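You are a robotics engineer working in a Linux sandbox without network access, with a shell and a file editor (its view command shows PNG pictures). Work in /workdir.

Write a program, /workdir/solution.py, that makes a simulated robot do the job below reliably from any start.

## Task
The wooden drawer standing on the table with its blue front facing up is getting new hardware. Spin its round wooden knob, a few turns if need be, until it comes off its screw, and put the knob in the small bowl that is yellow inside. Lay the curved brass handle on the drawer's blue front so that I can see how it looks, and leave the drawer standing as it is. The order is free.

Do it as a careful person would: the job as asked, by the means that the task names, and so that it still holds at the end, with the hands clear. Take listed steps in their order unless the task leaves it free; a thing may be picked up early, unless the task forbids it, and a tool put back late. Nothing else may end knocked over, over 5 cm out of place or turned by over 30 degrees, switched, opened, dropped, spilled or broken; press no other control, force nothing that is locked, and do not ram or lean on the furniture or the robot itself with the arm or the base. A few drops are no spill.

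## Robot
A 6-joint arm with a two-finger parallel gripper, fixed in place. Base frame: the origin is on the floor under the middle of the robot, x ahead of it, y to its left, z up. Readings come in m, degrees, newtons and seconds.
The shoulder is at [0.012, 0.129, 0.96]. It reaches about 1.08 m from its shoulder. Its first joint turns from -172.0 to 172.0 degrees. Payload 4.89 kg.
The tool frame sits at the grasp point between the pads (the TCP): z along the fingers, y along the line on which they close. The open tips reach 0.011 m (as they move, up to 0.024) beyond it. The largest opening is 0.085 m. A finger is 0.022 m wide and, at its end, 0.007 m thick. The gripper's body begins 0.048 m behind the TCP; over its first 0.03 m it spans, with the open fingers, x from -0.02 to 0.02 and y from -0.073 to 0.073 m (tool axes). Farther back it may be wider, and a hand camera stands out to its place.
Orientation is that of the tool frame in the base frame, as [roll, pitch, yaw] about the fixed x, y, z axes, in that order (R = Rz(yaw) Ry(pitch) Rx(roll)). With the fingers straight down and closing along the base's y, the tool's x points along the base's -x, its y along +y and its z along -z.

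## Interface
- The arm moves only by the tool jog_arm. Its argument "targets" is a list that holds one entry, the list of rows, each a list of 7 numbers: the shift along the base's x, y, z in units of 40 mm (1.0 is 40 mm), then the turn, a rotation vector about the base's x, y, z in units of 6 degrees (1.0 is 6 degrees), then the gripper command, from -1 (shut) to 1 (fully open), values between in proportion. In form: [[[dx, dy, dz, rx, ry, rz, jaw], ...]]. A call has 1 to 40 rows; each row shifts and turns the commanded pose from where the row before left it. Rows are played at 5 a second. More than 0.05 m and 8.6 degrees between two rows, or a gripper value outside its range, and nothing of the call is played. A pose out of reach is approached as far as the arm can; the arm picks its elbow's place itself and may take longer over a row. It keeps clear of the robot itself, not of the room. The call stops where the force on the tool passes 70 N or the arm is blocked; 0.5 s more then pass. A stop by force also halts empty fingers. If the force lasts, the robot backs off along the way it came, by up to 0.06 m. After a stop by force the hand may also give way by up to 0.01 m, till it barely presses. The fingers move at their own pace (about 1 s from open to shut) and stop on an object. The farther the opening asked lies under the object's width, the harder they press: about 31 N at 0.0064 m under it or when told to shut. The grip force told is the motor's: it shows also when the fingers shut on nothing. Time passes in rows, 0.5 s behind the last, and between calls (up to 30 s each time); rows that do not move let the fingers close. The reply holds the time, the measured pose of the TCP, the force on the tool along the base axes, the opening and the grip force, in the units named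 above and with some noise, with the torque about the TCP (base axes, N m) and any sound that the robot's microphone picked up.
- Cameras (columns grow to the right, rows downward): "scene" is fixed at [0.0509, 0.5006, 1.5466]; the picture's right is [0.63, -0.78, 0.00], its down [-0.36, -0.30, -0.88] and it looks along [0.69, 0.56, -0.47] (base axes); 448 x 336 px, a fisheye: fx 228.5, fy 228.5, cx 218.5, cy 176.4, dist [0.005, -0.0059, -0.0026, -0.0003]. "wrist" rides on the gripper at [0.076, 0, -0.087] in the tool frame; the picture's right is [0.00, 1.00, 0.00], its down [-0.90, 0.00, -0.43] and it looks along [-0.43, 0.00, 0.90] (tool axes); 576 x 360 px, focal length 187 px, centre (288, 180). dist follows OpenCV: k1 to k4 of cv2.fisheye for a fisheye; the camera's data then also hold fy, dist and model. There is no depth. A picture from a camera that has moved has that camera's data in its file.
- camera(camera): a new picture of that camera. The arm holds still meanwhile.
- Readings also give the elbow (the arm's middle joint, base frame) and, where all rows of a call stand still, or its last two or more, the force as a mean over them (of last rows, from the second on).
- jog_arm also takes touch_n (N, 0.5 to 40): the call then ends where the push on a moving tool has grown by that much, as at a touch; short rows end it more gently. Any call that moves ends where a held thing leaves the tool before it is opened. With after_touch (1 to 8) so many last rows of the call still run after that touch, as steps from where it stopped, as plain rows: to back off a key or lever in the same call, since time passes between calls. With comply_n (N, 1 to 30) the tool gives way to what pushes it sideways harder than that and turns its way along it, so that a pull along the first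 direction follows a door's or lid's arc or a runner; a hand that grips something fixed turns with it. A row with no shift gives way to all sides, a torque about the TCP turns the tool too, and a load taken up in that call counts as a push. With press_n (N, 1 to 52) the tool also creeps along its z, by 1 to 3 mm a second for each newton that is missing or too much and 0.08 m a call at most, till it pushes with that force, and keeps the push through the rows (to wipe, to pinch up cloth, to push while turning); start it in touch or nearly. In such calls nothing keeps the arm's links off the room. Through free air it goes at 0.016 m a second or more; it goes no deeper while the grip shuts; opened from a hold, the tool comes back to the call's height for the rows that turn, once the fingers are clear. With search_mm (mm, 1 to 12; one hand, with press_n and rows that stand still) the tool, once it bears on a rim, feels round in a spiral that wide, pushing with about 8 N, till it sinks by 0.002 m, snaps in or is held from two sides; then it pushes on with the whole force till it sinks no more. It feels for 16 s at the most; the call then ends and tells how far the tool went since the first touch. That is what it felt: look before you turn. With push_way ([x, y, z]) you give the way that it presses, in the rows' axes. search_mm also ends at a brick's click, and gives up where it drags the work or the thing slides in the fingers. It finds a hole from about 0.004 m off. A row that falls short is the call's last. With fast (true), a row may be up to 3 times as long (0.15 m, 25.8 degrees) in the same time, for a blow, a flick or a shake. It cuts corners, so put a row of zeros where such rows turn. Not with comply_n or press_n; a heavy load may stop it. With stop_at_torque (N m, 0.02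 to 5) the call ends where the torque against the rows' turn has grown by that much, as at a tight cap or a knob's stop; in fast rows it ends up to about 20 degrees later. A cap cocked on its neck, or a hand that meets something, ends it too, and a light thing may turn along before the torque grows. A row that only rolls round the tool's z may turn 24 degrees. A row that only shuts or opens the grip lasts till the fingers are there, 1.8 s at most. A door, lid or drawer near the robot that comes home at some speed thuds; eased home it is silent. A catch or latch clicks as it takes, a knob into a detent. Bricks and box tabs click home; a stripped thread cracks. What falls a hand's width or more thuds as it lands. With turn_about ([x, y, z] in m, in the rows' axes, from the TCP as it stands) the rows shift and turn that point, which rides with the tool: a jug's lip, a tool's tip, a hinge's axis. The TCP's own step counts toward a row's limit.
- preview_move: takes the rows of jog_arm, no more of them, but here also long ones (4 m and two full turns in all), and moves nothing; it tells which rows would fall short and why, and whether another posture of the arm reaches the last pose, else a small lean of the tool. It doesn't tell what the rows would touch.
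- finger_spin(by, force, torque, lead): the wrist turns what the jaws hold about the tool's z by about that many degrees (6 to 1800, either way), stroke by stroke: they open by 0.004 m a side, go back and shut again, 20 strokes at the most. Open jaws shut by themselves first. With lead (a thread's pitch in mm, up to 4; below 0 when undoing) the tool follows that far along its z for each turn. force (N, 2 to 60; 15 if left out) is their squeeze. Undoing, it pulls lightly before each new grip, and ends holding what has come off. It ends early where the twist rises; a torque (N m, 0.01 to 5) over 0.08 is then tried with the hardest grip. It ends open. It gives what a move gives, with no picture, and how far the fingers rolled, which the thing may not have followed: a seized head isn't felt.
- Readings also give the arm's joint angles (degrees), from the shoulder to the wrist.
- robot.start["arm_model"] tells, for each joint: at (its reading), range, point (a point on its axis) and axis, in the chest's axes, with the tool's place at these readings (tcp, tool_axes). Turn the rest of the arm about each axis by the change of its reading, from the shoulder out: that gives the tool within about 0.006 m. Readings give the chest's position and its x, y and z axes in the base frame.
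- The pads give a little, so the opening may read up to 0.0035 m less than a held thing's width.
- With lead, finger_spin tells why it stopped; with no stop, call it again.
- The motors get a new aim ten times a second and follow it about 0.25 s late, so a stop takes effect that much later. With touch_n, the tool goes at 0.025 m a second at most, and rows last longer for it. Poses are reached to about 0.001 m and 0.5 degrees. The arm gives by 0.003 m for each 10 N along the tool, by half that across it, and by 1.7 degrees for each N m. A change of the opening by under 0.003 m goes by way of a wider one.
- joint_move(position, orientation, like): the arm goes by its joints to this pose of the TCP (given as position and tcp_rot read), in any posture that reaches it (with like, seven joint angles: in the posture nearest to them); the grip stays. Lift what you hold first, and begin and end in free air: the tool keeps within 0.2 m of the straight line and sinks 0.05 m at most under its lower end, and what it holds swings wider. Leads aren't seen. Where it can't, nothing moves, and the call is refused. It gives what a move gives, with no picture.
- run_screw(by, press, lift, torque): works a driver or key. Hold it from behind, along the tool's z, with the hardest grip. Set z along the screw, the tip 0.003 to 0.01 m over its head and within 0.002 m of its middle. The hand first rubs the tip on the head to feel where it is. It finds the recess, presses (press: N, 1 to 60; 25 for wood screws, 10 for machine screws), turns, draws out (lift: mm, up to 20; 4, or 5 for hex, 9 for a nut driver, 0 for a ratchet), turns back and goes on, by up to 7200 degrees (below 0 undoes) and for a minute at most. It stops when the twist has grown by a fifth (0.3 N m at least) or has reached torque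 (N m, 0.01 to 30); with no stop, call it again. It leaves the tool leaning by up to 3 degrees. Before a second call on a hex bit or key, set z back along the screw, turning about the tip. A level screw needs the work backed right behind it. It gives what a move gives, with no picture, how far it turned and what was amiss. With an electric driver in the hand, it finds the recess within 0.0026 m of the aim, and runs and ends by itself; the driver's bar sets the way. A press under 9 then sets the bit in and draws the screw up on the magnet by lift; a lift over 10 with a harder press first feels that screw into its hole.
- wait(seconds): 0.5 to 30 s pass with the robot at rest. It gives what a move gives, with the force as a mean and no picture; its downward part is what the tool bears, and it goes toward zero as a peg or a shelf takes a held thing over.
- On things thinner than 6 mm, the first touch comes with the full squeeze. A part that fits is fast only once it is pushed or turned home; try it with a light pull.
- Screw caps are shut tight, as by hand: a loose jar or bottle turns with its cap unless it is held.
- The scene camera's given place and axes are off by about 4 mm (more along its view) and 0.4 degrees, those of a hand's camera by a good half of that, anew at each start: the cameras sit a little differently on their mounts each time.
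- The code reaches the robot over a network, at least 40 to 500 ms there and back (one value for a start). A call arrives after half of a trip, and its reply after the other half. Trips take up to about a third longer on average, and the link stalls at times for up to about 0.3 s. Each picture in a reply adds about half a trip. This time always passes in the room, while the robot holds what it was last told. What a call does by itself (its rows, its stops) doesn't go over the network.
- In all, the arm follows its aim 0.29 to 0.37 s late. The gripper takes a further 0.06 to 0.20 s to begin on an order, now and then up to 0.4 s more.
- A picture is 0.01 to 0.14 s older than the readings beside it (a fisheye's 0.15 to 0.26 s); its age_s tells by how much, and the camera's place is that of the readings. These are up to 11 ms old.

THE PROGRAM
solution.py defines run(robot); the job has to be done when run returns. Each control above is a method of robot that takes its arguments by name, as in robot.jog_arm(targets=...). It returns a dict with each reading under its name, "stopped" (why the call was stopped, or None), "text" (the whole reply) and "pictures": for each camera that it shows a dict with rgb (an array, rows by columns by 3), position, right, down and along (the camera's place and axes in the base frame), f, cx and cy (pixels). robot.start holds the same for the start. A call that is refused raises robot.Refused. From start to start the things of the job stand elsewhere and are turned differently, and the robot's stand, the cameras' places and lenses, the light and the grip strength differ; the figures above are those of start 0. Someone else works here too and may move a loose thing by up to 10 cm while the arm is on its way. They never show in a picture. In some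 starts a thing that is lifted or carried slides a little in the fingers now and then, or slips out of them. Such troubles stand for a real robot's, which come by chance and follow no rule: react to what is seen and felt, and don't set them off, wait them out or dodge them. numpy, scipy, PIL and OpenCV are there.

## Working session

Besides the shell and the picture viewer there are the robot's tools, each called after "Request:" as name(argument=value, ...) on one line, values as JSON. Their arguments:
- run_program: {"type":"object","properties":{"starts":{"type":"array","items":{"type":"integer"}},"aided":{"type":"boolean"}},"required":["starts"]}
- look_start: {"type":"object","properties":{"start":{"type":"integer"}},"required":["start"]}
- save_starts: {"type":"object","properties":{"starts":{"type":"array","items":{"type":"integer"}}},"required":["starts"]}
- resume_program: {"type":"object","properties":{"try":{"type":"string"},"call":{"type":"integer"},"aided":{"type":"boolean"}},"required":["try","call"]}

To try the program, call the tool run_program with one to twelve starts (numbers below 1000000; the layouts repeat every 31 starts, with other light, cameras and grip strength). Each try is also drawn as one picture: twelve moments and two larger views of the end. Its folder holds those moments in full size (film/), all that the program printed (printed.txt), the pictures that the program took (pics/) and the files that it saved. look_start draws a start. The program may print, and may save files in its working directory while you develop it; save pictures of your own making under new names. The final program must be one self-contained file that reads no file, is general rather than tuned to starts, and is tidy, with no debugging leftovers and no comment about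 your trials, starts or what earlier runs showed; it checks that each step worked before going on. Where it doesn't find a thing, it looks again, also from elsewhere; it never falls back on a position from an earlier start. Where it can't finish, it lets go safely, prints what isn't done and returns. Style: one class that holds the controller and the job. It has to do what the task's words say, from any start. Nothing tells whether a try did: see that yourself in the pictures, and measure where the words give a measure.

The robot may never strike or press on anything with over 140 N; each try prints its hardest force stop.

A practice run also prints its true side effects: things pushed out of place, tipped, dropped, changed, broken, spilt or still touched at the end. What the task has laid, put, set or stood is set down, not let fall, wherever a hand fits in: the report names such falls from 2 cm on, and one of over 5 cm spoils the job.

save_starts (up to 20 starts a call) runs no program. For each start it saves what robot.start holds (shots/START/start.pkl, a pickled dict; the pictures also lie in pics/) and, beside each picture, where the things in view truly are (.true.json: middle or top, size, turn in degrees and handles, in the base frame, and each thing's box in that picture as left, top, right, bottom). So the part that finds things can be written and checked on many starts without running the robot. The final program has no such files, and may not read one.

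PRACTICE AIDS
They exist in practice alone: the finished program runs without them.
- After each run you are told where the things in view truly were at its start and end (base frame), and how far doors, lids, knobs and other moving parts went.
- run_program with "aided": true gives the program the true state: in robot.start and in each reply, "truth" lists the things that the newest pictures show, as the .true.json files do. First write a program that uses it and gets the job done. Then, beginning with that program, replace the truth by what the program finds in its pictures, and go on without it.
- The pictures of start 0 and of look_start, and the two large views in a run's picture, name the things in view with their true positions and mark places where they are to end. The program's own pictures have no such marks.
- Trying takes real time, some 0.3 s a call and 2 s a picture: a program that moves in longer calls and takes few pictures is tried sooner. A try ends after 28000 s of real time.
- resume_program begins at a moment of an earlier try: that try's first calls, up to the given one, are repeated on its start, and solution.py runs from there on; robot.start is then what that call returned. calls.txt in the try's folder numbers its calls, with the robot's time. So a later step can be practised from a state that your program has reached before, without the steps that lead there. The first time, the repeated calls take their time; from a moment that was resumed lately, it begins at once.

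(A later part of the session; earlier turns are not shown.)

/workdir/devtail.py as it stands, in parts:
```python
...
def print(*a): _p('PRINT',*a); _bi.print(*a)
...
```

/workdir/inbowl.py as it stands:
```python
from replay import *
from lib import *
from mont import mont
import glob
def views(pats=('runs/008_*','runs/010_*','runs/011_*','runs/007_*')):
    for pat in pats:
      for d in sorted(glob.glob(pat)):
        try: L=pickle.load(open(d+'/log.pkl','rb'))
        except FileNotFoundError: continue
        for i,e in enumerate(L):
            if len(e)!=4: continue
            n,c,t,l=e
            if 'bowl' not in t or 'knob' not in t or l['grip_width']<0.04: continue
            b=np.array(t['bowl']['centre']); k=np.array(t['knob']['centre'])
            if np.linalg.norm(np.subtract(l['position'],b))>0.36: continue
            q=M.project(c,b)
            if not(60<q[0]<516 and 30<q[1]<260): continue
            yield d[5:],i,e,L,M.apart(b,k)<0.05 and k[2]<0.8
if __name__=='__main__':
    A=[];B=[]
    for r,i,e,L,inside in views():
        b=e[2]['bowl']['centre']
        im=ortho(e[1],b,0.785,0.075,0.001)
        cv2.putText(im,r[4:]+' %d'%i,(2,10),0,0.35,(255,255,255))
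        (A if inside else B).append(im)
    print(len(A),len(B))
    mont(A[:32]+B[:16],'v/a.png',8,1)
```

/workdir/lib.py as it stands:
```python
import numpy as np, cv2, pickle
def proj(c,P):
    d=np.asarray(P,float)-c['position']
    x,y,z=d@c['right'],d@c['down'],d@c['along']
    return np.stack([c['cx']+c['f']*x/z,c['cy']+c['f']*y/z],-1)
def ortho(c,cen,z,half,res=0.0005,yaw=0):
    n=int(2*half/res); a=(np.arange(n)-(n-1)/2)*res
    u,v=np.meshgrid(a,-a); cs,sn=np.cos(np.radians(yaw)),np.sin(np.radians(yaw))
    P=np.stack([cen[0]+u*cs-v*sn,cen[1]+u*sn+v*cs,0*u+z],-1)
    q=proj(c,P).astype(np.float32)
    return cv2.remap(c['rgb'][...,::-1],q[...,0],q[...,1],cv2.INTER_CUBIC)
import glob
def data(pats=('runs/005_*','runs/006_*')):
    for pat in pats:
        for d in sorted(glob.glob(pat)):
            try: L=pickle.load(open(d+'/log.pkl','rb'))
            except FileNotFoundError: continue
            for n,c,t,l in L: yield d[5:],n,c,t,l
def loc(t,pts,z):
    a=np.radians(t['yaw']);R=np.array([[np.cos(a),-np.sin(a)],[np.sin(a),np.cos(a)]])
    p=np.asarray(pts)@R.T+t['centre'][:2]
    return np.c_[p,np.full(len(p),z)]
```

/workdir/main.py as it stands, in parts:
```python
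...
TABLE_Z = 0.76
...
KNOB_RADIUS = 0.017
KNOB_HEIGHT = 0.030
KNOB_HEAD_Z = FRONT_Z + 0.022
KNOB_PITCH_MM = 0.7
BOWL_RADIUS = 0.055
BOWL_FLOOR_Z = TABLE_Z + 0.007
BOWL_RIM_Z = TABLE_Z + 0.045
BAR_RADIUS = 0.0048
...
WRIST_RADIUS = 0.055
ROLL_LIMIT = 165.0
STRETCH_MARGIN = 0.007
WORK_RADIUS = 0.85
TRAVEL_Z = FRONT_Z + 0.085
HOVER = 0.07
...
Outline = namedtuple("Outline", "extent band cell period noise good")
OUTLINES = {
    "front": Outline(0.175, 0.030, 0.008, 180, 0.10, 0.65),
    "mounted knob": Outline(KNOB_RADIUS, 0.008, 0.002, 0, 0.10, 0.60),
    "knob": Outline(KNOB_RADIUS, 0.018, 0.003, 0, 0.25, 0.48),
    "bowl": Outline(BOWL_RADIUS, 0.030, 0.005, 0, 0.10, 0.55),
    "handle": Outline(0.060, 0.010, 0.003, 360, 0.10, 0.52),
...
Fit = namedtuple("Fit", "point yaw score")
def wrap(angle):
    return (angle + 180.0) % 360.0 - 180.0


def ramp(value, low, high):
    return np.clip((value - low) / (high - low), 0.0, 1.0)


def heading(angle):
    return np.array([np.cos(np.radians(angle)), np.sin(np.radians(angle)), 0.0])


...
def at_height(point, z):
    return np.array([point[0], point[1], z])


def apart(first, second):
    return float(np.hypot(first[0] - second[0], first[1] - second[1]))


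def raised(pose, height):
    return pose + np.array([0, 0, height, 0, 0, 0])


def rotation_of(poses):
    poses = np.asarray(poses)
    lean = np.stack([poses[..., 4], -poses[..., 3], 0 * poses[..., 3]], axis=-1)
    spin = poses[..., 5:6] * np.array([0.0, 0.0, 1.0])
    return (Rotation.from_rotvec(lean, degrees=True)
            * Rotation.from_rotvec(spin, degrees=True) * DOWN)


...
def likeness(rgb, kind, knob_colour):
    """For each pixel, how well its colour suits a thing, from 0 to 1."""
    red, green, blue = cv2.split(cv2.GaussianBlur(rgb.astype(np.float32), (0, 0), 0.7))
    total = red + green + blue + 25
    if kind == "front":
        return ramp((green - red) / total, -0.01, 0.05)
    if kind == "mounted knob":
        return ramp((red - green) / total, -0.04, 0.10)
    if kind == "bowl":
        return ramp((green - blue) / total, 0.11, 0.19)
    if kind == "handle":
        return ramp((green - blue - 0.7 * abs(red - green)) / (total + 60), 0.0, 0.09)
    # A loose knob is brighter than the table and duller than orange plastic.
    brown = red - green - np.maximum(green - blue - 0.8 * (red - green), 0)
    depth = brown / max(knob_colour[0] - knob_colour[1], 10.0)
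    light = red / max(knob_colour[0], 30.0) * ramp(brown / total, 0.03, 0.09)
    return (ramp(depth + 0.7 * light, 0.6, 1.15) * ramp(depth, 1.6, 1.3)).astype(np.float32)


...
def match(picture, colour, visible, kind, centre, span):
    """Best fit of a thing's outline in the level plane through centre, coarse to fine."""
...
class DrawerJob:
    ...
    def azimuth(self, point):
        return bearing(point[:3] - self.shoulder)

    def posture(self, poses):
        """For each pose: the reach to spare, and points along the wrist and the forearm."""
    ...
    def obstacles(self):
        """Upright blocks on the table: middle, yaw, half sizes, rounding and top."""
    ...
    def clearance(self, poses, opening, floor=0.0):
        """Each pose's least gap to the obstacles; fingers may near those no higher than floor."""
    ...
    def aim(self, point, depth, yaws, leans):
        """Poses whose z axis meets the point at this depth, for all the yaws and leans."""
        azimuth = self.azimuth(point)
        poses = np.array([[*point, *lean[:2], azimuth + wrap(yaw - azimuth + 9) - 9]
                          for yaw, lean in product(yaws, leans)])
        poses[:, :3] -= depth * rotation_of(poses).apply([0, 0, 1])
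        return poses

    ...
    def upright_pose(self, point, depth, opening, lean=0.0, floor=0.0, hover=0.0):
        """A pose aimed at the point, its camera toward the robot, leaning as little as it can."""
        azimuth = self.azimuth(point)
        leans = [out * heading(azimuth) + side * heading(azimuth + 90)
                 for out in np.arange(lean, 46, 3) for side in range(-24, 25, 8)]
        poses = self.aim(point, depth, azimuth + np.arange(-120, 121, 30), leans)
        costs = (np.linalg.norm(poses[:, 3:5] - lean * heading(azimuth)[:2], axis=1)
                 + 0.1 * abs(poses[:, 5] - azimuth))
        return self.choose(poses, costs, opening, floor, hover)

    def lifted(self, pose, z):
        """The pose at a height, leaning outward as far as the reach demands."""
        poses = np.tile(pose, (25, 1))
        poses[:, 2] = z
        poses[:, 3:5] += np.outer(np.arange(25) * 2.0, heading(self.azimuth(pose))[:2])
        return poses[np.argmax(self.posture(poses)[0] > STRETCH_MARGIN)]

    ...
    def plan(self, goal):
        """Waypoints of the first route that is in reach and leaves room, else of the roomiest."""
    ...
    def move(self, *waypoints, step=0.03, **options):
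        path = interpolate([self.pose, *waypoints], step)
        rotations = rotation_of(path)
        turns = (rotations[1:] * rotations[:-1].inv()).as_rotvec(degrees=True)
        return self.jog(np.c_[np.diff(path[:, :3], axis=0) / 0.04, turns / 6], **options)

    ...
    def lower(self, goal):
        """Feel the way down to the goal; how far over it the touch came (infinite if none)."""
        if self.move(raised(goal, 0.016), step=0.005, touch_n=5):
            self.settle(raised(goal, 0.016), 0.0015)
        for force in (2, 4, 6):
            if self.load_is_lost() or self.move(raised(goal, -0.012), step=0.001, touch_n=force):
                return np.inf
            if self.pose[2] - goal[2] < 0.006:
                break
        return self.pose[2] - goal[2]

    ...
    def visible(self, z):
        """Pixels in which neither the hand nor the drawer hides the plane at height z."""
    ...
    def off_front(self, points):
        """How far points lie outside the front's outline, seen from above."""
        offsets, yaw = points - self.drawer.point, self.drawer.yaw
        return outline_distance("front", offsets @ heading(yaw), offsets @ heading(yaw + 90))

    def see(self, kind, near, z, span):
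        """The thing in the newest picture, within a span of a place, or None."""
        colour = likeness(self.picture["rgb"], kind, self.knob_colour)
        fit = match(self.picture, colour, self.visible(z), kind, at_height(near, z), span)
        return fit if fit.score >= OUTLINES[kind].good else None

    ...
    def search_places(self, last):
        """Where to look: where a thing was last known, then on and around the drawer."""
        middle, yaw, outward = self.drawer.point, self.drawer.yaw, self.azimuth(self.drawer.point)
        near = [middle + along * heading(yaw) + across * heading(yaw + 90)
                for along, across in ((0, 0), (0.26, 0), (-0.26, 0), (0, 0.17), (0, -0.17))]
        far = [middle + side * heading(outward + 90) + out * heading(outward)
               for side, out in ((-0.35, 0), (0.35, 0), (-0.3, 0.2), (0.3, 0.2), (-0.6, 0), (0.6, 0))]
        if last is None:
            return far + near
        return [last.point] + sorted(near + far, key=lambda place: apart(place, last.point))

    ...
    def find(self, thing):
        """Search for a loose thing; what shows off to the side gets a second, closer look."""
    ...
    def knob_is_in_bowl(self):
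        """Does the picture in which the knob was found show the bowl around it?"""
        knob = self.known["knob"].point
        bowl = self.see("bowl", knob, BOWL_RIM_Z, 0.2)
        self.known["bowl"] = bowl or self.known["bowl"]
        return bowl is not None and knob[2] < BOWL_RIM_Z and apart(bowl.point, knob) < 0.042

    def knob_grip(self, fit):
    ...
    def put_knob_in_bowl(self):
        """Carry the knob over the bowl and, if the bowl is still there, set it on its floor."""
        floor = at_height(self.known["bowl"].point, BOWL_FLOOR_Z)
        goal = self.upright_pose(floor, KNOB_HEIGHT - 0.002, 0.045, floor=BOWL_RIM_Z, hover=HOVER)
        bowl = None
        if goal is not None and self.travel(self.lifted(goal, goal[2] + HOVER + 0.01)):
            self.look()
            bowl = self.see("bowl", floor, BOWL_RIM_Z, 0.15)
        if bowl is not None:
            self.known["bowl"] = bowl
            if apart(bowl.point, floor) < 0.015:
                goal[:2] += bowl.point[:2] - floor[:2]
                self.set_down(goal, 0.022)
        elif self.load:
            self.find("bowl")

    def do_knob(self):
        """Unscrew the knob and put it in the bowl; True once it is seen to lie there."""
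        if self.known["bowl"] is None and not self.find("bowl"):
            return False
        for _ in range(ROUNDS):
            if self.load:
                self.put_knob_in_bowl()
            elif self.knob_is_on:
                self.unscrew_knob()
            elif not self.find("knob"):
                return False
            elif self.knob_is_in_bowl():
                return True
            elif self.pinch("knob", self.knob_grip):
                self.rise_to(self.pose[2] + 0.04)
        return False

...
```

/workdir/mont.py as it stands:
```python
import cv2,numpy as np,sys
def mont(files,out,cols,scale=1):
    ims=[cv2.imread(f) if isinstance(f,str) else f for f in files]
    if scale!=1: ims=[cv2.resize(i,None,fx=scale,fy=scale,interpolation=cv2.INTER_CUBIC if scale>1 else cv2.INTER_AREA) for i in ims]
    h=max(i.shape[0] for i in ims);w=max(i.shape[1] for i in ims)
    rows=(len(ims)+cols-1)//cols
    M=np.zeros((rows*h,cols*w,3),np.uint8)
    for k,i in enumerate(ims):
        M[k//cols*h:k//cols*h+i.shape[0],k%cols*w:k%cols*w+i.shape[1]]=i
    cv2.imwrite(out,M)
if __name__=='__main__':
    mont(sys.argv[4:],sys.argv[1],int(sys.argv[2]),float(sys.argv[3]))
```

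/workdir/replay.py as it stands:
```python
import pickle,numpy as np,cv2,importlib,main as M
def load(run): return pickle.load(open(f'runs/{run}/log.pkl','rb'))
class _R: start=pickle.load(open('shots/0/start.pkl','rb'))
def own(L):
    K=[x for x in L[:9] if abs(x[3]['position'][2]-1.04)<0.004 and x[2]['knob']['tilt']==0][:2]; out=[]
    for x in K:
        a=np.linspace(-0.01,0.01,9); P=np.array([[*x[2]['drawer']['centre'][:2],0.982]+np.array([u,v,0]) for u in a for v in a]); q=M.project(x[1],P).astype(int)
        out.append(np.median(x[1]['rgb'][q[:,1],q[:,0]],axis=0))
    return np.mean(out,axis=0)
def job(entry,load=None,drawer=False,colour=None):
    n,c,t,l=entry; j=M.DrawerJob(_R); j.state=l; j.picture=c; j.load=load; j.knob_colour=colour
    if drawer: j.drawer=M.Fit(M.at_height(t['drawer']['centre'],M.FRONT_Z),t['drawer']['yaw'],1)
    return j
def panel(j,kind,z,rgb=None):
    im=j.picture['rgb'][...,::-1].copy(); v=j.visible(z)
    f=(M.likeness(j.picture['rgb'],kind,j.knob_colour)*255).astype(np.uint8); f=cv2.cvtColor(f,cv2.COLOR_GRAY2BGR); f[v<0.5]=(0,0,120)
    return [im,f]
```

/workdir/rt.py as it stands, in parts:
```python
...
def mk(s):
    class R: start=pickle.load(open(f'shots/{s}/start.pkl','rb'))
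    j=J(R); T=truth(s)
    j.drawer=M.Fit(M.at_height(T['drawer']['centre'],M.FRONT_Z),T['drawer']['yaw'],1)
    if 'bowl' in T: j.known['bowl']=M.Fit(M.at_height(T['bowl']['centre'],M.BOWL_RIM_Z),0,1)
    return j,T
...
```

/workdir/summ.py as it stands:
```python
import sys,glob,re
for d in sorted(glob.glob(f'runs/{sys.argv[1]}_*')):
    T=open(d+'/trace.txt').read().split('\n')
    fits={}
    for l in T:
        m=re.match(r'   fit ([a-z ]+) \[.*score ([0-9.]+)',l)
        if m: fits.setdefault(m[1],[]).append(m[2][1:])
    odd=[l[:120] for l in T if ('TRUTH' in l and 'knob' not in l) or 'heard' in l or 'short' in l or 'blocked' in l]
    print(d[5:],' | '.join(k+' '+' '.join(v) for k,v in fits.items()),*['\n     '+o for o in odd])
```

View /workdir/v/a.png

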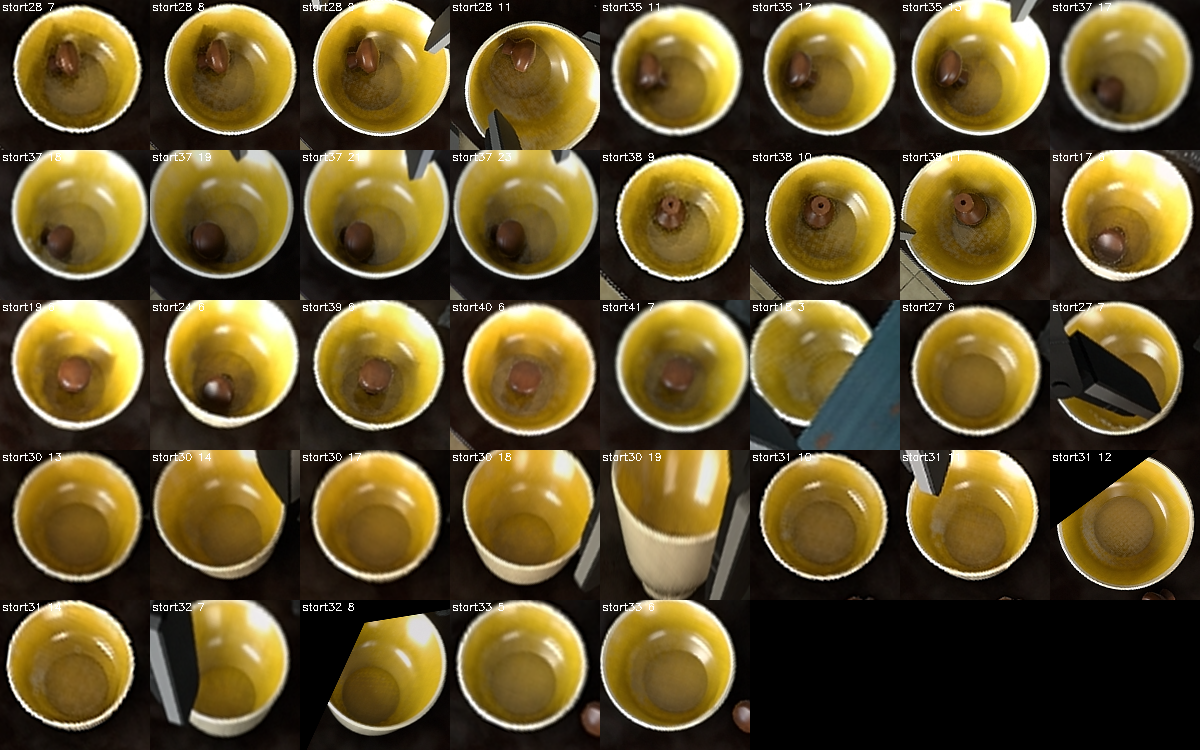

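```bash
cd /workdir && cat > /tmp/t.py <<'EOF'
import sys; sys.path.insert(0,'/workdir')
from inbowl import *
from main import *
M.OUTLINES['kb']=Outline(0.015,0.014,0.003,0,0.25,0.5)
def lk(rgb,v):
    red, green, blue = cv2.split(cv2.GaussianBlur(rgb.astype(np.float32), (0, 0), 0.7)); total=red+green+blue+25
    if v==0: return ramp((red-2*green+blue)/total,-0.05,0.03)
    if v==1: return ramp((green-blue)/total,0.17,0.10)*ramp(green,200,150)
    if v==2: return ramp((green-blue)/total,0.14,0.08)*ramp(green,200,150)
    if v==3: return ramp((red-2*green+blue)/total,-0.04,0.02)*ramp(green,220,170)
ims=[]
for v in range(4):
  A=[];B=[]
  for r,i,e,L,inside in views():
    j=job(e,drawer=True); b=np.array(e[2]['bowl']['centre'])
    if apart(j.picture['position'],b)>0.5*(j.picture['position'][2]-0.78): continue
    col=lk(j.picture['rgb'],v).astype(np.float32)
    f=match(j.picture,col,j.visible(0.78),'kb',at_height(b,0.785),0.021)
    (A if inside else B).append(round(f.score,2))
    if v in(1,3) and len(A if inside else B)<=12:
        p=dict(j.picture); p['rgb']=np.dstack([col*255]*3).astype(np.uint8); ims.append(ortho(p,b,0.785,0.075,0.001))
  print(v,sorted(A),sorted(B))
mont(ims,'v/a.png',8,1)
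EOF
python3 /tmp/t.py
```

```text
0 [0.71, 0.71, 0.71, 0.72, 0.73, 0.74, 0.74, 0.77, 0.78, 0.8, 0.81] [0.0, 0.0, 0.0, 0.0, 0.0, 0.01, 0.01, 0.01, 0.02, 0.05, 0.07, 0.15, 0.29]
1 [0.35, 0.37, 0.4, 0.43, 0.56, 0.61, 0.63, 0.64, 0.64, 0.66, 0.71] [0.03, 0.03, 0.05, 0.11, 0.11, 0.11, 0.13, 0.18, 0.18, 0.19, 0.19, 0.22, 0.33]
2 [0.21, 0.22, 0.25, 0.26, 0.45, 0.49, 0.5, 0.5, 0.51, 0.63, 0.67] [0.0, 0.01, 0.01, 0.01, 0.04, 0.04, 0.05, 0.06, 0.08, 0.09, 0.1, 0.12, 0.14]
3 [0.7, 0.71, 0.72, 0.72, 0.73, 0.74, 0.75, 0.77, 0.78, 0.81, 0.82] [0.0, 0.0, 0.0, -0.0, 0.0, 0.0, 0.0, 0.0, 0.0, 0.0, 0.0, 0.0, 0.0]
```

```bash
cd /workdir && python3 - <<'EOF'
s=open('main.py').read()
def rep(a,b):
    global s
    assert s.count(a)==1,(s.count(a),a)
    s=s.replace(a,b)
rep('''        leans = [out * heading(azimuth) + side * heading(azimuth + 90)
                 for out in np.arange(lean, 46, 3) for side in range(-24, 25, 8)]
        poses = self.aim(point, depth, azimuth + np.arange(-120, 121, 30), leans)
        costs = (np.linalg.norm(poses[:, 3:5] - lean * heading(azimuth)[:2], axis=1)
                 + 0.1 * abs(poses[:, 5] - azimuth))
''','''        leans = [out * heading(azimuth) + side * heading(azimuth + 90)
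                 for out, side in product(np.arange(lean, MOST_LEAN, 3), range(-40, 41, 4))
                 if np.hypot(out, side) < MOST_LEAN]
        poses = self.aim(point, depth, azimuth + np.arange(-150, 151, 30), leans)
        uneven_fingers = abs(rotation_of(poses).apply([0, 1, 0])[:, 2])
        costs = (np.linalg.norm(poses[:, 3:5] - lean * heading(azimuth)[:2], axis=1)
                 + 0.1 * abs(poses[:, 5] - azimuth) + 60 * uneven_fingers)
''')
rep('''ROLL_LIMIT = 165.0
''','''ROLL_LIMIT = 165.0
MOST_LEAN = 47.0
''')
rep('''    "bowl": Outline(BOWL_RADIUS''','''    "knob in bowl": Outline(KNOB_RADIUS, 0.014, 0.003, 0, 0.25, 0.40),
    "bowl": Outline(BOWL_RADIUS''')
rep('''    if kind == "bowl":
        return ramp(''','''    if kind == "knob in bowl":
        return ramp((red - 2 * green + blue) / total, -0.04, 0.02) * ramp(green, 220, 170)
    if kind == "bowl":
        return ramp(''')
rep('''        """Does the picture in which the knob was found show the bowl around it?"""
        knob = self.known["knob"].point
        bowl = self.see("bowl", knob, BOWL_RIM_Z, 0.2)
        self.known["bowl"] = bowl or self.known["bowl"]
        return bowl is not None and knob[2] < BOWL_RIM_Z and apart(bowl.point, knob) < 0.042
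''','''        return self.find("bowl") and bool(
            self.see("knob in bowl", self.known["bowl"].point, KNOB_IN_BOWL_Z, 0.021))
''')
rep('''BOWL_FLOOR_Z = TABLE_Z + 0.007
''','''KNOB_IN_BOWL_Z = TABLE_Z + 0.022
''')
rep('''        floor = at_height(self.known["bowl"].point, BOWL_FLOOR_Z)
        goal = self.upright_pose(floor, KNOB_HEIGHT - 0.002, 0.045, floor=BOWL_RIM_Z, hover=HOVER)
''','''        place = at_height(self.known["bowl"].point, KNOB_IN_BOWL_Z)
        goal = self.upright_pose(place, KNOB_BEYOND_TCP, 0.045, floor=BOWL_RIM_Z, hover=HOVER)
''')
rep('''self.see("bowl", floor, BOWL_RIM_Z, 0.15)''','''self.see("bowl", place, BOWL_RIM_Z, 0.15)''')
rep('''            if apart(bowl.point, floor) < 0.015:
                goal[:2] += bowl.point[:2] - floor[:2]''','''            if apart(bowl.point, place) < 0.015:
                goal[:2] += bowl.point[:2] - place[:2]''')
rep('''KNOB_PITCH_MM = 0.7
''','''KNOB_BEYOND_TCP = 0.013
KNOB_PITCH_MM = 0.7
''')
rep('''            elif not self.find("knob"):
                return False
            elif self.knob_is_in_bowl():
                return True
''','''            elif self.knob_is_in_bowl():
                return True
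            elif not self.find("knob"):
                return False
''')
rep('''        far = [middle + side * heading(outward + 90) + out * heading(outward)
               for side, out in ((-0.35, 0), (0.35, 0), (-0.3, 0.2), (0.3, 0.2), (-0.6, 0), (0.6, 0))]
''','''        far = [middle + way * side * heading(outward + 90) + out * heading(outward)
               for side, out in ((0.35, 0), (0.3, 0.2), (0.6, 0)) for way in (-1, 1)]
''')
open('main.py','w').write(s)
EOF
cat > /tmp/t.py <<'EOF'
import sys; sys.path.insert(0,'/workdir')
from rt import *
for s in range(31):
    j,T=mk(s)
    az=j.azimuth(j.drawer.point)
    j._pose=np.r_[j.drawer.point[:2],1.026,0,0,az+148]; j.load='knob'; j.opening=0; j.knob_is_on=False
    place=M.at_height(j.known['bowl'].point,M.KNOB_IN_BOWL_Z); t=time.time()
    goal=j.upright_pose(place,0.013,0.045,floor=M.BOWL_RIM_Z,hover=M.HOVER); t=time.time()-t
    if goal is None: print(s,None); continue
    r=j.plan(j.lifted(goal,goal[2]+0.08))
    print(s,'%.2fs'%t,'rad %.3f'%M.apart(place,j.shoulder),'off %.2f'%j.off_front(place),np.round(goal[3:]),round(np.hypot(*goal[3:5])),'gap %.3f'%j.clearance(goal[None],0.045,M.BOWL_RIM_Z)[0],r is not None)
EOF
python3 /tmp/t.py; python3 summ.py 011; cat main.py devtail.py > solution.py
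```

```text
0 0.12s rad 0.893 off 0.25 [ 0.  0. 76.] 0 gap 0.023 True
1 0.12s rad 0.995 off 0.53 [ 5. 20. 76.] 21 gap 0.018 True
2 0.12s rad 0.877 off 0.21 [ 0.  0. 72.] 0 gap 0.023 True
3 0.12s rad 0.900 off 0.27 [ 0.  0. 76.] 0 gap 0.023 True
4 0.12s rad 0.947 off 0.45 [ 2.  9. 78.] 9 gap 0.022 True
5 0.12s rad 0.920 off 0.50 [ 1.  3. 80.] 3 gap 0.023 True
6 0.11s rad 0.954 off 0.34 [ 1. 12. 84.] 12 gap 0.022 True
7 0.12s rad 0.769 off 0.16 [ 0.  0. 73.] 0 gap 0.023 True
8 0.12s rad 0.989 off 0.32 [ 6. 20. 73.] 21 gap 0.018 True
9 0.11s rad 0.743 off 0.28 [ 0.  0. 70.] 0 gap 0.023 True
10 0.11s rad 0.872 off 0.13 [ 0.  0. 66.] 0 gap 0.023 True
11 None
12 0.11s rad 0.994 off 0.29 [ 6. 20. 73.] 21 gap 0.018 True
13 0.11s rad 0.800 off 0.12 [ 0.  0. 60.] 0 gap 0.023 True
14 0.11s rad 0.869 off 0.10 [ 0.  0. 64.] 0 gap 0.022 True
15 0.11s rad 0.731 off 0.18 [ 0.  0. 72.] 0 gap 0.023 True
16 0.11s rad 0.905 off 0.44 [ 0.  0. 75.] 0 gap 0.023 True
17 0.11s rad 1.018 off 0.23 [ 9. 25. 70.] 27 gap 0.016 True
18 0.12s rad 0.763 off 0.16 [ 0.  0. 61.] 0 gap 0.023 True
19 0.11s rad 0.985 off 0.38 [ 3. 18. 81.] 18 gap 0.020 True
20 0.11s rad 0.854 off 0.22 [ 0.  0. 68.] 0 gap 0.023 True
21 0.10s rad 0.949 off 0.38 [ 3. 12. 75.] 12 gap 0.022 True
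22 0.10s rad 0.932 off 0.37 [ 1.  6. 80.] 6 gap 0.023 True
23 0.10s rad 0.773 off 0.15 [ 0.  0. 72.] 0 gap 0.023 True
24 0.10s rad 1.018 off 0.26 [18. 23. 46.] 30 gap 0.011 True
25 0.11s rad 0.848 off 0.10 [ 0.  0. 70.] 0 gap 0.023 True
26 0.13s rad 0.798 off 0.32 [ 0.  0. 72.] 0 gap 0.023 True
27 0.13s rad 0.904 off 0.14 [ 0.  0. 67.] 0 gap 0.022 True
28 0.10s rad 0.884 off 0.24 [ 0.  0. 71.] 0 gap 0.023 True
29 0.10s rad 0.854 off 0.54 [ 0.  0. 80.] 0 gap 0.023 True
30 0.11s rad 0.875 off 0.16 [ 0.  0. 70.] 0 gap 0.022 True
011_start17 front .89 .87 .79 | bowl .75 .92 .76 | handle .36 .82 .86 .88 .85 | mounted knob .89 .79 .65 | knob .76 
        TRUTH handle [0.888, 0.42, 0.765] -> [0.884, 0.42, 0.765] 104.0 0
011_start19 front .86 .88 .85 | bowl .69 .89 .82 | handle .67 .78 .85 .81 | mounted knob .84 .85 .70 | knob .72
011_start24 front .83 .85 .83 | bowl .75 .80 .77 | handle .67 .70 .77 .83 | mounted knob .81 .81 .67 | knob .48
011_start39 front .90 .89 .85 | bowl .79 .96 .89 | handle .66 .80 .85 .84 | mounted knob .88 .86 .70 | knob .85
011_start40 front .87 .87 .76 | bowl .84 .93 .91 | handle .65 .80 .86 .78 | mounted knob .72 .82 .71 | knob .78
011_start41 front .46 .83 .83 .80 | bowl .83 .94 .93 | handle .63 .70 .84 .82 | mounted knob .84 .82 .69 | knob .85 
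        TRUTH handle [0.597, 0.56, 0.969] -> [0.597, 0.56, 0.965] 124.0 0
```

```bash
cd /workdir && cat > /tmp/t.py <<'EOF'
import sys; sys.path.insert(0,'/workdir')
from rt import *
from main import *
j,T=mk(11)
az=j.azimuth(j.drawer.point)
j._pose=np.r_[j.drawer.point[:2],1.026,0,0,az+148]; j.load='knob'; j.opening=0; j.knob_is_on=False
obs=j.obstacles()
for dz in (0,0.012):
 floor=M.at_height(j.known['bowl'].point,M.KNOB_IN_BOWL_Z+dz)
 azb=j.azimuth(floor)
 for out in (21,24,27):
  for side in (-44,-40,-36,-32):
    ld=np.degrees(np.arctan2(side,out))
    poses=j.aim(floor,0.013,azb+ld+np.array([0,180]),[out*heading(azb)+side*heading(azb+90)])
    G=[]
    for o in obs:
        j.obstacles=lambda o=o:[o]
        G.append(j.clearance(poses,0.045,BOWL_RIM_Z))
    G=np.array(G)
    print(dz,out,side,np.round(G.T*1000).tolist(),[round(1000*j.posture(raised(poses,h))[0][1]) for h in (0,0.035,0.07)])
EOF
python3 /tmp/t.py
```

```text
0 21 -44 [[14.0, 33.0, 202.0, 1.0], [44.0, 33.0, 202.0, 1.0]] [-11, -10, -10]
0 21 -40 [[22.0, 21.0, 190.0, 4.0], [48.0, 21.0, 190.0, 4.0]] [-6, -5, -6]
0 21 -36 [[30.0, 8.0, 177.0, 7.0], [51.0, 8.0, 177.0, 7.0]] [-2, -2, -3]
0 21 -32 [[38.0, -5.0, 164.0, 9.0], [53.0, -5.0, 164.0, 9.0]] [2, 2, 0]
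0 24 -44 [[10.0, 30.0, 200.0, -0.0], [42.0, 30.0, 200.0, -0.0]] [-3, -1, -1]
0 24 -40 [[19.0, 18.0, 189.0, 3.0], [46.0, 18.0, 189.0, 3.0]] [2, 3, 3]
0 24 -36 [[26.0, 5.0, 176.0, 6.0], [50.0, 5.0, 176.0, 6.0]] [7, 7, 7]
0 24 -32 [[34.0, -8.0, 163.0, 8.0], [52.0, -8.0, 163.0, 8.0]] [11, 11, 10]
0 27 -44 [[7.0, 28.0, 199.0, -2.0], [40.0, 28.0, 199.0, -2.0]] [4, 6, 7]
0 27 -40 [[15.0, 16.0, 188.0, 1.0], [44.0, 16.0, 188.0, 1.0]] [9, 11, 11]
0 27 -36 [[22.0, 3.0, 175.0, 4.0], [48.0, 3.0, 175.0, 4.0]] [15, 16, 16]
0 27 -32 [[30.0, -10.0, 163.0, 7.0], [51.0, -10.0, 163.0, 7.0]] [19, 20, 19]
0.012 21 -44 [[26.0, 33.0, 202.0, 12.0], [56.0, 33.0, 202.0, 12.0]] [-10, -9, -10]
0.012 21 -40 [[34.0, 21.0, 190.0, 16.0], [60.0, 21.0, 190.0, 16.0]] [-6, -5, -7]
0.012 21 -36 [[42.0, 8.0, 177.0, 19.0], [63.0, 8.0, 177.0, 19.0]] [-2, -2, -3]
0.012 21 -32 [[50.0, -5.0, 164.0, 21.0], [65.0, -5.0, 164.0, 21.0]] [2, 1, -1]
0.012 24 -44 [[22.0, 30.0, 200.0, 11.0], [54.0, 30.0, 200.0, 11.0]] [-2, -1, -1]
0.012 24 -40 [[31.0, 18.0, 189.0, 14.0], [58.0, 18.0, 189.0, 14.0]] [3, 3, 3]
0.012 24 -36 [[38.0, 5.0, 176.0, 18.0], [62.0, 5.0, 176.0, 18.0]] [7, 7, 6]
0.012 24 -32 [[46.0, -8.0, 163.0, 20.0], [64.0, -8.0, 163.0, 20.0]] [11, 11, 9]
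0.012 27 -44 [[19.0, 28.0, 199.0, 10.0], [52.0, 28.0, 199.0, 10.0]] [5, 6, 7]
0.012 27 -40 [[27.0, 16.0, 188.0, 13.0], [56.0, 16.0, 188.0, 13.0]] [10, 11, 11]
0.012 27 -36 [[34.0, 3.0, 175.0, 16.0], [60.0, 3.0, 175.0, 16.0]] [15, 16, 15]
0.012 27 -32 [[42.0, -10.0, 163.0, 19.0], [63.0, -10.0, 163.0, 19.0]] [20, 20, 19]
```

```bash
cd /workdir && python3 - <<'EOF'
s=open('main.py').read()
def rep(a,b):
    global s
    assert s.count(a)==1,(s.count(a),a)
    s=s.replace(a,b)
rep('MOST_LEAN = 47.0','MOST_LEAN = 50.0')
rep('KNOB_IN_BOWL_Z = TABLE_Z + 0.022','KNOB_IN_BOWL_Z = TABLE_Z + 0.029')
rep('self.move(raised(goal, -0.012), step=0.001','self.move(raised(goal, -0.018), step=0.001')
open('main.py','w').write(s)
EOF
cat > /tmp/t.py <<'EOF'
import sys; sys.path.insert(0,'/workdir')
from rt import *
rng=np.random.default_rng(0); bad=[];n=0
for s in range(31):
    j,T=mk(s); b0=j.known['bowl'].point
    az=j.azimuth(j.drawer.point)
    j._pose=np.r_[j.drawer.point[:2],1.026,0,0,az+148]; j.load='knob'; j.opening=0; j.knob_is_on=False
    for k in range(12):
        b=b0+(rng.uniform(0.05,0.1)*M.heading(rng.uniform(0,360)) if k>2 else np.r_[rng.normal(0,0.003,2),0])
        if j.off_front(b)<0.08: continue
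        j.known['bowl']=M.Fit(b,0,1); n+=1
        place=M.at_height(b,M.KNOB_IN_BOWL_Z)
        goal=j.upright_pose(place,0.013,0.045,floor=M.BOWL_RIM_Z,hover=M.HOVER)
        r=goal is not None and j.plan(j.lifted(goal,goal[2]+0.08)) is not None
        if not r or (k<3 and s in(11,24)): print(s,k,'rad %.3f'%M.apart(place,j.shoulder),'off %.2f'%j.off_front(place),None if goal is None else np.round(goal[3:]),r)
print(n)
EOF
python3 /tmp/t.py; cat main.py devtail.py > solution.py
```

```text
11 0 rad 0.990 off 0.11 [16. 46. 76.] True
11 1 rad 0.993 off 0.11 [45. 17. 16.] True
11 2 rad 0.992 off 0.10 [45. 16. 16.] True
11 11 rad 1.053 off 0.11 None False
17 5 rad 1.093 off 0.31 None False
17 6 rad 1.106 off 0.31 None False
24 0 rad 1.019 off 0.26 [23. 25. 46.] True
24 1 rad 1.021 off 0.26 [23. 25. 46.] True
24 2 rad 1.017 off 0.26 [23. 25. 46.] True
24 3 rad 1.088 off 0.28 None False
24 8 rad 1.087 off 0.34 None False
24 9 rad 1.108 off 0.34 None False
358
```

Request:
run_program(starts=[11,42,24,17], aided=true)

```text
start 11: the program ran to its end; ended at 330 s after 65 calls; force stops 0; side effects: none; picture: runs/013_start11/film.png
truly, at the start (base frame, m): dresser drawer middle [0.471, 0.733, 0.864], turned 148.0 degrees; old wooden knob middle [0.471, 0.733, 0.975], turned 148.0 degrees; small bowl middle [0.301, 0.964, 0.783], turned -111.0 degrees; curved brass handle middle [0.744, 0.473, 0.765], turned -49.0 degrees
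truly, at the end (base frame, m): dresser drawer middle [0.471, 0.733, 0.864], turned 148.0 degrees; old wooden knob middle [0.295, 0.966, 0.781], turned 65.0 degrees; small bowl middle [0.301, 0.964, 0.783], turned -111.0 degrees; curved brass handle middle [0.461, 0.709, 0.965], turned 149.0 degrees
Done: the knob is in the bowl.
Done: the handle lies on the drawer's front.

start 42: the program ran to its end; ended at 320 s after 65 calls; force stops 0; side effects: none; picture: runs/013_start42/film.png
truly, at the start (base frame, m): dresser drawer middle [0.471, 0.733, 0.864], turned 148.0 degrees; old wooden knob middle [0.471, 0.733, 0.975], turned 148.0 degrees; small bowl middle [0.301, 0.964, 0.783], turned -111.0 degrees; curved brass handle middle [0.744, 0.473, 0.765], turned -49.0 degrees
truly, at the end (base frame, m): dresser drawer middle [0.469, 0.734, 0.864], turned 148.0 degrees; old wooden knob middle [0.297, 0.966, 0.781], turned 54.0 degrees; small bowl middle [0.301, 0.964, 0.783], turned -111.0 degrees; curved brass handle middle [0.459, 0.713, 0.965], turned 148.0 degrees
Done: the knob is in the bowl.
Done: the handle lies on the drawer's front.

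start 24: the program ran to its end; ended at 311 s after 57 calls; force stops 0; side effects: none; picture: runs/013_start24/film.png
truly, at the start (base frame, m): dresser drawer middle [0.525, 0.635, 0.864], turned -56.0 degrees; old wooden knob middle [0.525, 0.635, 0.975], turned -56.0 degrees; small bowl middle [0.302, 0.989, 0.783], turned -122.0 degrees; curved brass handle middle [0.789, 0.443, 0.765], turned -3.0 degrees
truly, at the end (base frame, m): dresser drawer middle [0.525, 0.635, 0.864], turned -56.0 degrees; old wooden knob middle [0.298, 0.979, 0.78], turned -177.0 degrees; small bowl middle [0.302, 0.989, 0.783], turned -122.0 degrees; curved brass handle middle [0.506, 0.623, 0.965], turned 124.0 degrees
Done: the knob is in the bowl.
Done: the handle lies on the drawer's front.

start 17: the program ran to its end; ended at 302 s after 61 calls; force stops 0; side effects: none; picture: runs/013_start17/film.png
truly, at the start (base frame, m): dresser drawer middle [0.686, 0.553, 0.864], turned -92.0 degrees; old wooden knob middle [0.686, 0.553, 0.975], turned -92.0 degrees; small bowl middle [0.406, 0.957, 0.783], turned -78.0 degrees; curved brass handle middle [0.888, 0.42, 0.765], turned 105.0 degrees
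truly, at the end (base frame, m): dresser drawer middle [0.682, 0.552, 0.864], turned -93.0 degrees; old wooden knob middle [0.399, 0.949, 0.78], turned -163.0 degrees; small bowl middle [0.406, 0.957, 0.783], turned -78.0 degrees; curved brass handle middle [0.659, 0.551, 0.965], turned 88.0 degrees
Done: the knob is in the bowl.
Done: the handle lies on the drawer's front.
```

```bash
cd /workdir && python3 summ.py 013; sed -n '/come off/,/Done: the knob/p' runs/013_start11/trace.txt | cut -c1-220;  sed -n '/come off/,/Done: the knob/p' runs/013_start42/trace.txt | cut -c1-220; python3 - <<'EOF'
from replay import *
from mont import mont
ims=[]
for r in ('013_start11','013_start42'):
    L=load(r); ims+=[e[1]['rgb'][...,::-1] for e in L[5:8]]
mont(ims,'v/a.png',3,0.8)
EOF
```

```text
013_start11 front .49 .86 .87 .84 | bowl .48 .19 .88 .84 .87 .86 | handle .79 .85 .89 .83 | mounted knob .86 .85 .68 | knob in bowl .69
013_start17 front .89 .87 .79 | bowl .75 .82 .80 | handle .44 .82 .86 .88 .83 | mounted knob .90 .78 .65 | knob in bowl .80 
        TRUTH handle [0.888, 0.42, 0.765] -> [0.884, 0.42, 0.765] 104.0 0
013_start24 front .83 .85 .82 | bowl .75 .76 .78 | handle .64 .70 .77 .82 | mounted knob .81 .80 .66 | knob in bowl .76
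013_start42 front .83 .86 .82 | bowl .47 .44 .92 .90 .88 .93 | handle .64 .67 .77 .75 | mounted knob .83 .82 .70 | knob in bowl .64
24 finger_spin   t=227 [0.4705, 0.7324, 0.9991] [180.   0.  20.] q 33.6 -148.0 F [0.8, 0.4, -0.3] w 0.0325 34.9 ['fingers rolled: -540.0', 'strokes: 4', 'stopped: it has come off its thread and is still held'] 
25 jog_arm 1  t=228 [0.4705, 0.7325, 0.9991] [180.   0.  20.] q 33.6 -148.0 F [-0.5, -0.1, -0.7] w 0.0325 34.9  
26 jog_arm 2  t=230 [0.4705, 0.7325, 0.9991] [180.   0.  20.] q 33.6 -148.0 F [0.0, 0.4, 1.4] w 0.0325 34.6  
27 jog_arm 4  t=232 [0.4706, 0.7325, 1.0263] [180.   0.  20.] q 28.1 -148.0 F [0.5, -1.0, -0.1] w 0.0325 34.9  ('LOAD', array([  0.,  -1., -14.]), 1)
28 jog_arm 40  t=241 [0.3036, 0.9456, 0.9068] [ 177.   41. -165.] q 21.7 51.8 F [-0.3, -0.3, -0.1] w 0.0325 34.3  ('LOAD', array([  8.,   3., -11.]), 41)
29 jog_arm 3  t=242 [0.2921, 0.9587, 0.8771] [ 177.   43. -166.] q 16.0 52.2 F [0.2, -0.4, -0.4] w 0.0325 34.6  ('LOAD', array([  9.,   3., -11.]), 44)
30 camera #9
   fit bowl [0.3013 0.9624 0.805 ] 0.0 score 0.87 ('err', array([ 0.3, -1.6]), -111.0)
31 jog_arm 13 5 t=246 [0.2942, 0.9606, 0.8151] [ 177.   43. -165.] q 16.0 51.6 F [-0.8, 0.9, 0.3] w 0.0325 34.6  ('LOAD', array([  9.,   3., -11.]), 44)
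32 jog_arm 1  t=248 [0.2923, 0.9589, 0.8135] [ 177.   43. -166.] q 16.9 52.3 F [-0.2, -1.1, -0.7] w 0.0325 34.5  ('LOAD', array([ 10.,   3., -10.]), 44)
33 jog_arm 34 2 t=252 [0.2925, 0.9588, 0.8003] [ 177.   43. -166.] q 16.5 52.3 F [-0.7, -0.4, 0.8] w 0.0325 34.7 ['stopped in row 16: the force on the tool changed by as much '] ('LOAD', array([ 10.,   3., -10.]), 44)
34 jog_arm 2  t=253 [0.2926, 0.9588, 0.8004] [ 177.   43. -166.] q 16.5 52.3 F [-0.4, -0.5, 0.4] w 0.0325 34.8  ('LOAD', array([  9.,   3., -10.]), 44)
   TRUTH knob [0.302, 0.962, 0.79] -> [0.295, 0.966, 0.781] 65.0 66
35 jog_arm 1  t=254 [0.2926, 0.9588, 0.8004] [ 177.   43. -166.] q 16.5 52.3 F [-0.1, -0.4, -0.1] w 0.0447 0.0  
36 jog_arm 9  t=257 [0.2924, 0.9591, 0.8686] [ 177.   43. -166.] q 15.7 52.3 F [-0.1, 0.7, 1.5] w 0.0447 0.0  
37 jog_arm 11  t=260 [0.2883, 0.9065, 0.9924] [ 180.   14. -104.] q 19.1 -8.5 F [0.8, -0.6, -1.6] w 0.0447 0.1  
38 jog_arm 1  t=262 [0.2884, 0.9064, 0.9926] [ 180.   14. -104.] q 18.9 -8.4 F [-0.2, 0.3, -0.6] w 0.0846 0.0  
39 camera #10
   fit bowl [0.3013 0.9604 0.805 ] 0.0 score 0.86 ('err', array([ 0.3, -3.6]), -111.0)
   fit knob in bowl [0.2953 0.9599 0.789 ] 0.0 score 0.69 ('err', array([-5.7, -4.1]), -111.0)
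PRINT Done: the knob is in the bowl.
25 finger_spin   t=227 [0.4688, 0.7336, 1.0001] [-180.    0.   20.] q 33.9 -148.7 F [-0.4, -0.6, 0.8] w 0.0322 31.8 ['fingers rolled: -540.0', 'strokes: 4', 'stopped: it has come off its thread and is still held'] 
26 jog_arm 1  t=228 [0.4688, 0.7336, 1.0001] [-180.    0.   20.] q 33.9 -148.7 F [0.2, -0.6, -1.0] w 0.0322 31.7  
27 jog_arm 2  t=229 [0.4688, 0.7336, 1.0001] [-180.    0.   20.] q 33.9 -148.7 F [0.6, 0.6, 0.6] w 0.0322 31.5  
28 jog_arm 4  t=230 [0.469, 0.7337, 1.0255] [-180.    0.   20.] q 28.9 -148.7 F [-0.3, -0.8, -0.6] w 0.0322 32.1  ('LOAD', array([  0.,   0., -16.]), 1)
29 jog_arm 40  t=239 [0.2976, 0.9434, 0.9081] [ 179.   44. -164.] q 22.9 51.6 F [0.4, -0.2, -0.7] w 0.0322 31.9  ('LOAD', array([  9.,   3., -11.]), 44)
30 jog_arm 3  t=241 [0.2877, 0.9552, 0.8784] [ 179.   47. -165.] q 17.6 51.7 F [0.4, 0.1, -0.3] w 0.0322 31.7  ('LOAD', array([ 10.,   3., -10.]), 46)
31 camera #8
   fit bowl [0.2994 0.9625 0.805 ] 0.0 score 0.88 ('err', array([-1.6, -1.5]), -111.0)
32 jog_arm 13 5 t=244 [0.2913, 0.9601, 0.8142] [ 179.   47. -164.] q 13.6 51.0 F [-0.3, 0.2, 0.5] w 0.0322 31.6  ('LOAD', array([ 11.,   3., -10.]), 46)
33 jog_arm 35 2 t=248 [0.291, 0.9593, 0.8002] [ 179.   47. -164.] q 11.8 51.3 F [-0.1, 1.0, 1.1] w 0.0322 31.9 ['stopped in row 17: the force on the tool changed by as much '] ('LOAD', array([ 10.,   3., -10.]), 46)
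34 jog_arm 2  t=249 [0.291, 0.9593, 0.8003] [ 179.   47. -164.] q 11.9 51.3 F [0.5, -0.6, 0.4] w 0.0322 32.0  ('LOAD', array([ 10.,   3., -10.]), 46)
   TRUTH knob [0.301, 0.962, 0.79] -> [0.297, 0.965, 0.781] 51.0 65
35 jog_arm 1  t=250 [0.291, 0.9594, 0.8003] [ 179.   47. -164.] q 11.9 51.3 F [0.7, 0.0, -0.6] w 0.0436 0.1  
36 jog_arm 9  t=253 [0.2909, 0.9597, 0.8675] [ 177.   47. -165.] q 17.3 50.7 F [-0.7, 0.7, 0.3] w 0.0436 0.1  
37 jog_arm 11  t=256 [0.2861, 0.9061, 0.9925] [ 180.   14. -104.] q 20.4 -8.3 F [-0.2, -0.9, -0.1] w 0.0436 0.0  
38 jog_arm 1  t=258 [0.286, 0.9061, 0.9925] [ 180.   14. -104.] q 20.3 -8.4 F [0.5, 0.0, -0.1] w 0.0853 0.1  
39 camera #9
   fit bowl [0.2994 0.9617 0.805 ] 0.0 score 0.93 ('err', array([-1.6, -2.3]), -111.0)
   fit knob in bowl [0.2934 0.961  0.789 ] 0.0 score 0.64 ('err', array([-7.6, -3. ]), -111.0)
PRINT Done: the knob is in the bowl.
```

View /workdir/v/a.png

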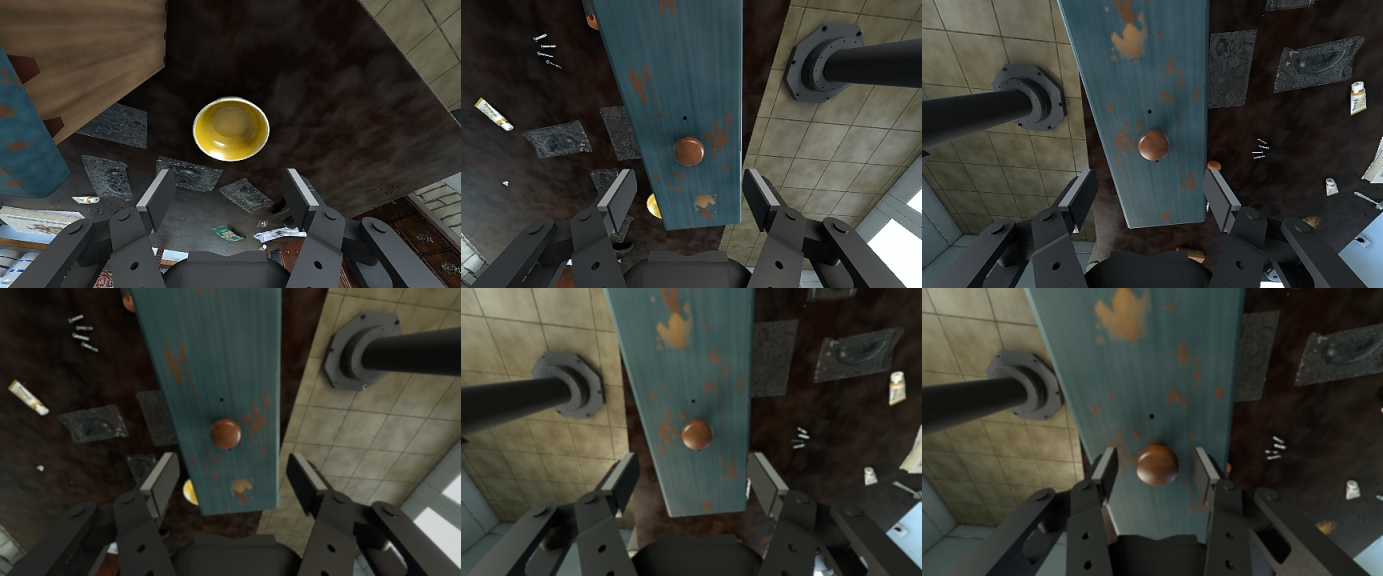

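```bash
cd /workdir && cat > /tmp/t.py <<'EOF'
import sys; sys.path.insert(0,'/workdir')
from rt import *
for s in range(31):
    j,T=mk(s); d=j.drawer.point
    f=lambda p:(round(M.apart(p,j.shoulder),2),round(j.azimuth(np.array(p))),round(float(j.off_front(np.array(p))),2))
    h=T.get('handle')
    print(s,np.round(j.shoulder,2),'drawer',f(d)[:2],round(M.wrap(2*(j.drawer.yaw-j.azimuth(d)))/2),'bowl',f(T['bowl']['centre']),'handle',h and (f(h['centre']),round(M.wrap(h['yaw']-j.azimuth(np.array(h['centre']))))))
EOF
python3 /tmp/t.py | sed 's/np.float64//g'
```

```text
0 [0.06 0.   0.96] drawer (0.81, 49) -82 bowl (0.89, 76, 0.25) handle ((0.81, 28, 0.12), 126)
1 [0.06 0.   0.96] drawer (0.8, 39) 13 bowl (1.0, 76, 0.53) handle ((0.79, 27, 0.09), 146)
2 [0.06 0.   0.96] drawer (0.81, 42) -54 bowl (0.88, 72, 0.21) handle ((0.87, 26, 0.07), 106)
3 [0.06 0.   0.96] drawer (0.84, 48) 87 bowl (0.9, 76, 0.27) handle ((0.88, 29, 0.13), 75)
4 [ 0.06 -0.    0.96] drawer (0.83, 37) 86 bowl (0.95, 78, 0.45) handle ((0.89, 21, 0.08), -119)
5 [0.06 0.   0.96] drawer (0.73, 42) 4 bowl (0.92, 80, 0.5) handle ((0.75, 29, 0.1), 76)
6 [0.06 0.   0.96] drawer (0.77, 51) -77 bowl (0.95, 84, 0.34) handle ((0.78, 26, 0.14), -121)
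7 [0.06 0.   0.96] drawer (0.79, 48) 87 bowl (0.77, 73, 0.16) handle ((0.88, 31, 0.09), 68)
8 [ 0.06 -0.    0.96] drawer (0.77, 43) 63 bowl (0.99, 73, 0.32) handle ((0.88, 14, 0.22), 41)
9 [0.06 0.   0.96] drawer (0.74, 41) 30 bowl (0.74, 70, 0.28) handle ((0.83, 27, 0.14), 28)
10 [0.06 0.   0.96] drawer (0.79, 46) 78 bowl (0.87, 66, 0.13) handle ((0.8, 21, 0.19), -91)
11 [0.06 0.   0.96] drawer (0.84, 61) 87 bowl (0.99, 76, 0.11) handle ((0.83, 35, 0.21), -84)
12 [0.06 0.   0.96] drawer (0.8, 45) 62 bowl (0.99, 73, 0.29) handle ((0.89, 28, 0.1), 152)
13 [0.06 0.   0.96] drawer (0.77, 46) 21 bowl (0.8, 60, 0.12) handle ((0.89, 17, 0.34), -36)
14 [0.06 0.   0.96] drawer (0.8, 45) -75 bowl (0.87, 64, 0.1) handle ((0.94, 24, 0.2), 52)
15 [ 0.06 -0.    0.96] drawer (0.74, 51) -13 bowl (0.73, 72, 0.18) handle ((0.8, 31, 0.2), -104)
16 [0.06 0.   0.96] drawer (0.74, 39) 17 bowl (0.91, 75, 0.44) handle None
17 [0.06 0.   0.96] drawer (0.84, 41) 47 bowl (1.02, 70, 0.23) handle ((0.93, 27, 0.14), 78)
18 [0.06 0.   0.96] drawer (0.77, 45) 10 bowl (0.76, 61, 0.16) handle ((0.76, 31, 0.11), -5)
19 [ 0.06 -0.    0.96] drawer (0.78, 48) 88 bowl (0.98, 81, 0.38) handle ((0.88, 22, 0.23), -63)
20 [0.06 0.   0.96] drawer (0.81, 41) -86 bowl (0.85, 68, 0.22) handle ((0.88, 22, 0.13), 58)
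21 [0.06 0.   0.96] drawer (0.83, 47) 5 bowl (0.95, 75, 0.38) handle ((0.91, 33, 0.16), 25)
22 [0.06 0.   0.96] drawer (0.77, 45) 37 bowl (0.93, 80, 0.37) handle ((0.85, 16, 0.25), -19)
23 [ 0.06 -0.    0.96] drawer (0.72, 48) 87 bowl (0.77, 72, 0.15) handle ((0.76, 22, 0.18), 119)
24 [0.06 0.   0.96] drawer (0.79, 54) 70 bowl (1.02, 76, 0.26) handle ((0.85, 31, 0.15), -34)
25 [0.06 0.   0.96] drawer (0.84, 51) 84 bowl (0.85, 70, 0.1) handle ((0.9, 24, 0.25), -60)
26 [0.06 0.   0.96] drawer (0.77, 43) 0 bowl (0.8, 72, 0.32) handle ((0.92, 17, 0.33), 107)
27 [0.06 0.   0.96] drawer (0.84, 48) 87 bowl (0.9, 67, 0.14) handle ((0.9, 30, 0.11), -106)
28 [0.06 0.   0.96] drawer (0.84, 44) -77 bowl (0.88, 71, 0.24) handle ((0.85, 27, 0.07), 33)
29 [0.06 0.   0.96] drawer (0.74, 37) 7 bowl (0.85, 80, 0.54) handle ((0.88, 18, 0.22), -135)
30 [0.06 0.   0.96] drawer (0.79, 48) 87 bowl (0.88, 70, 0.16) handle ((0.86, 32, 0.08), -34)
```

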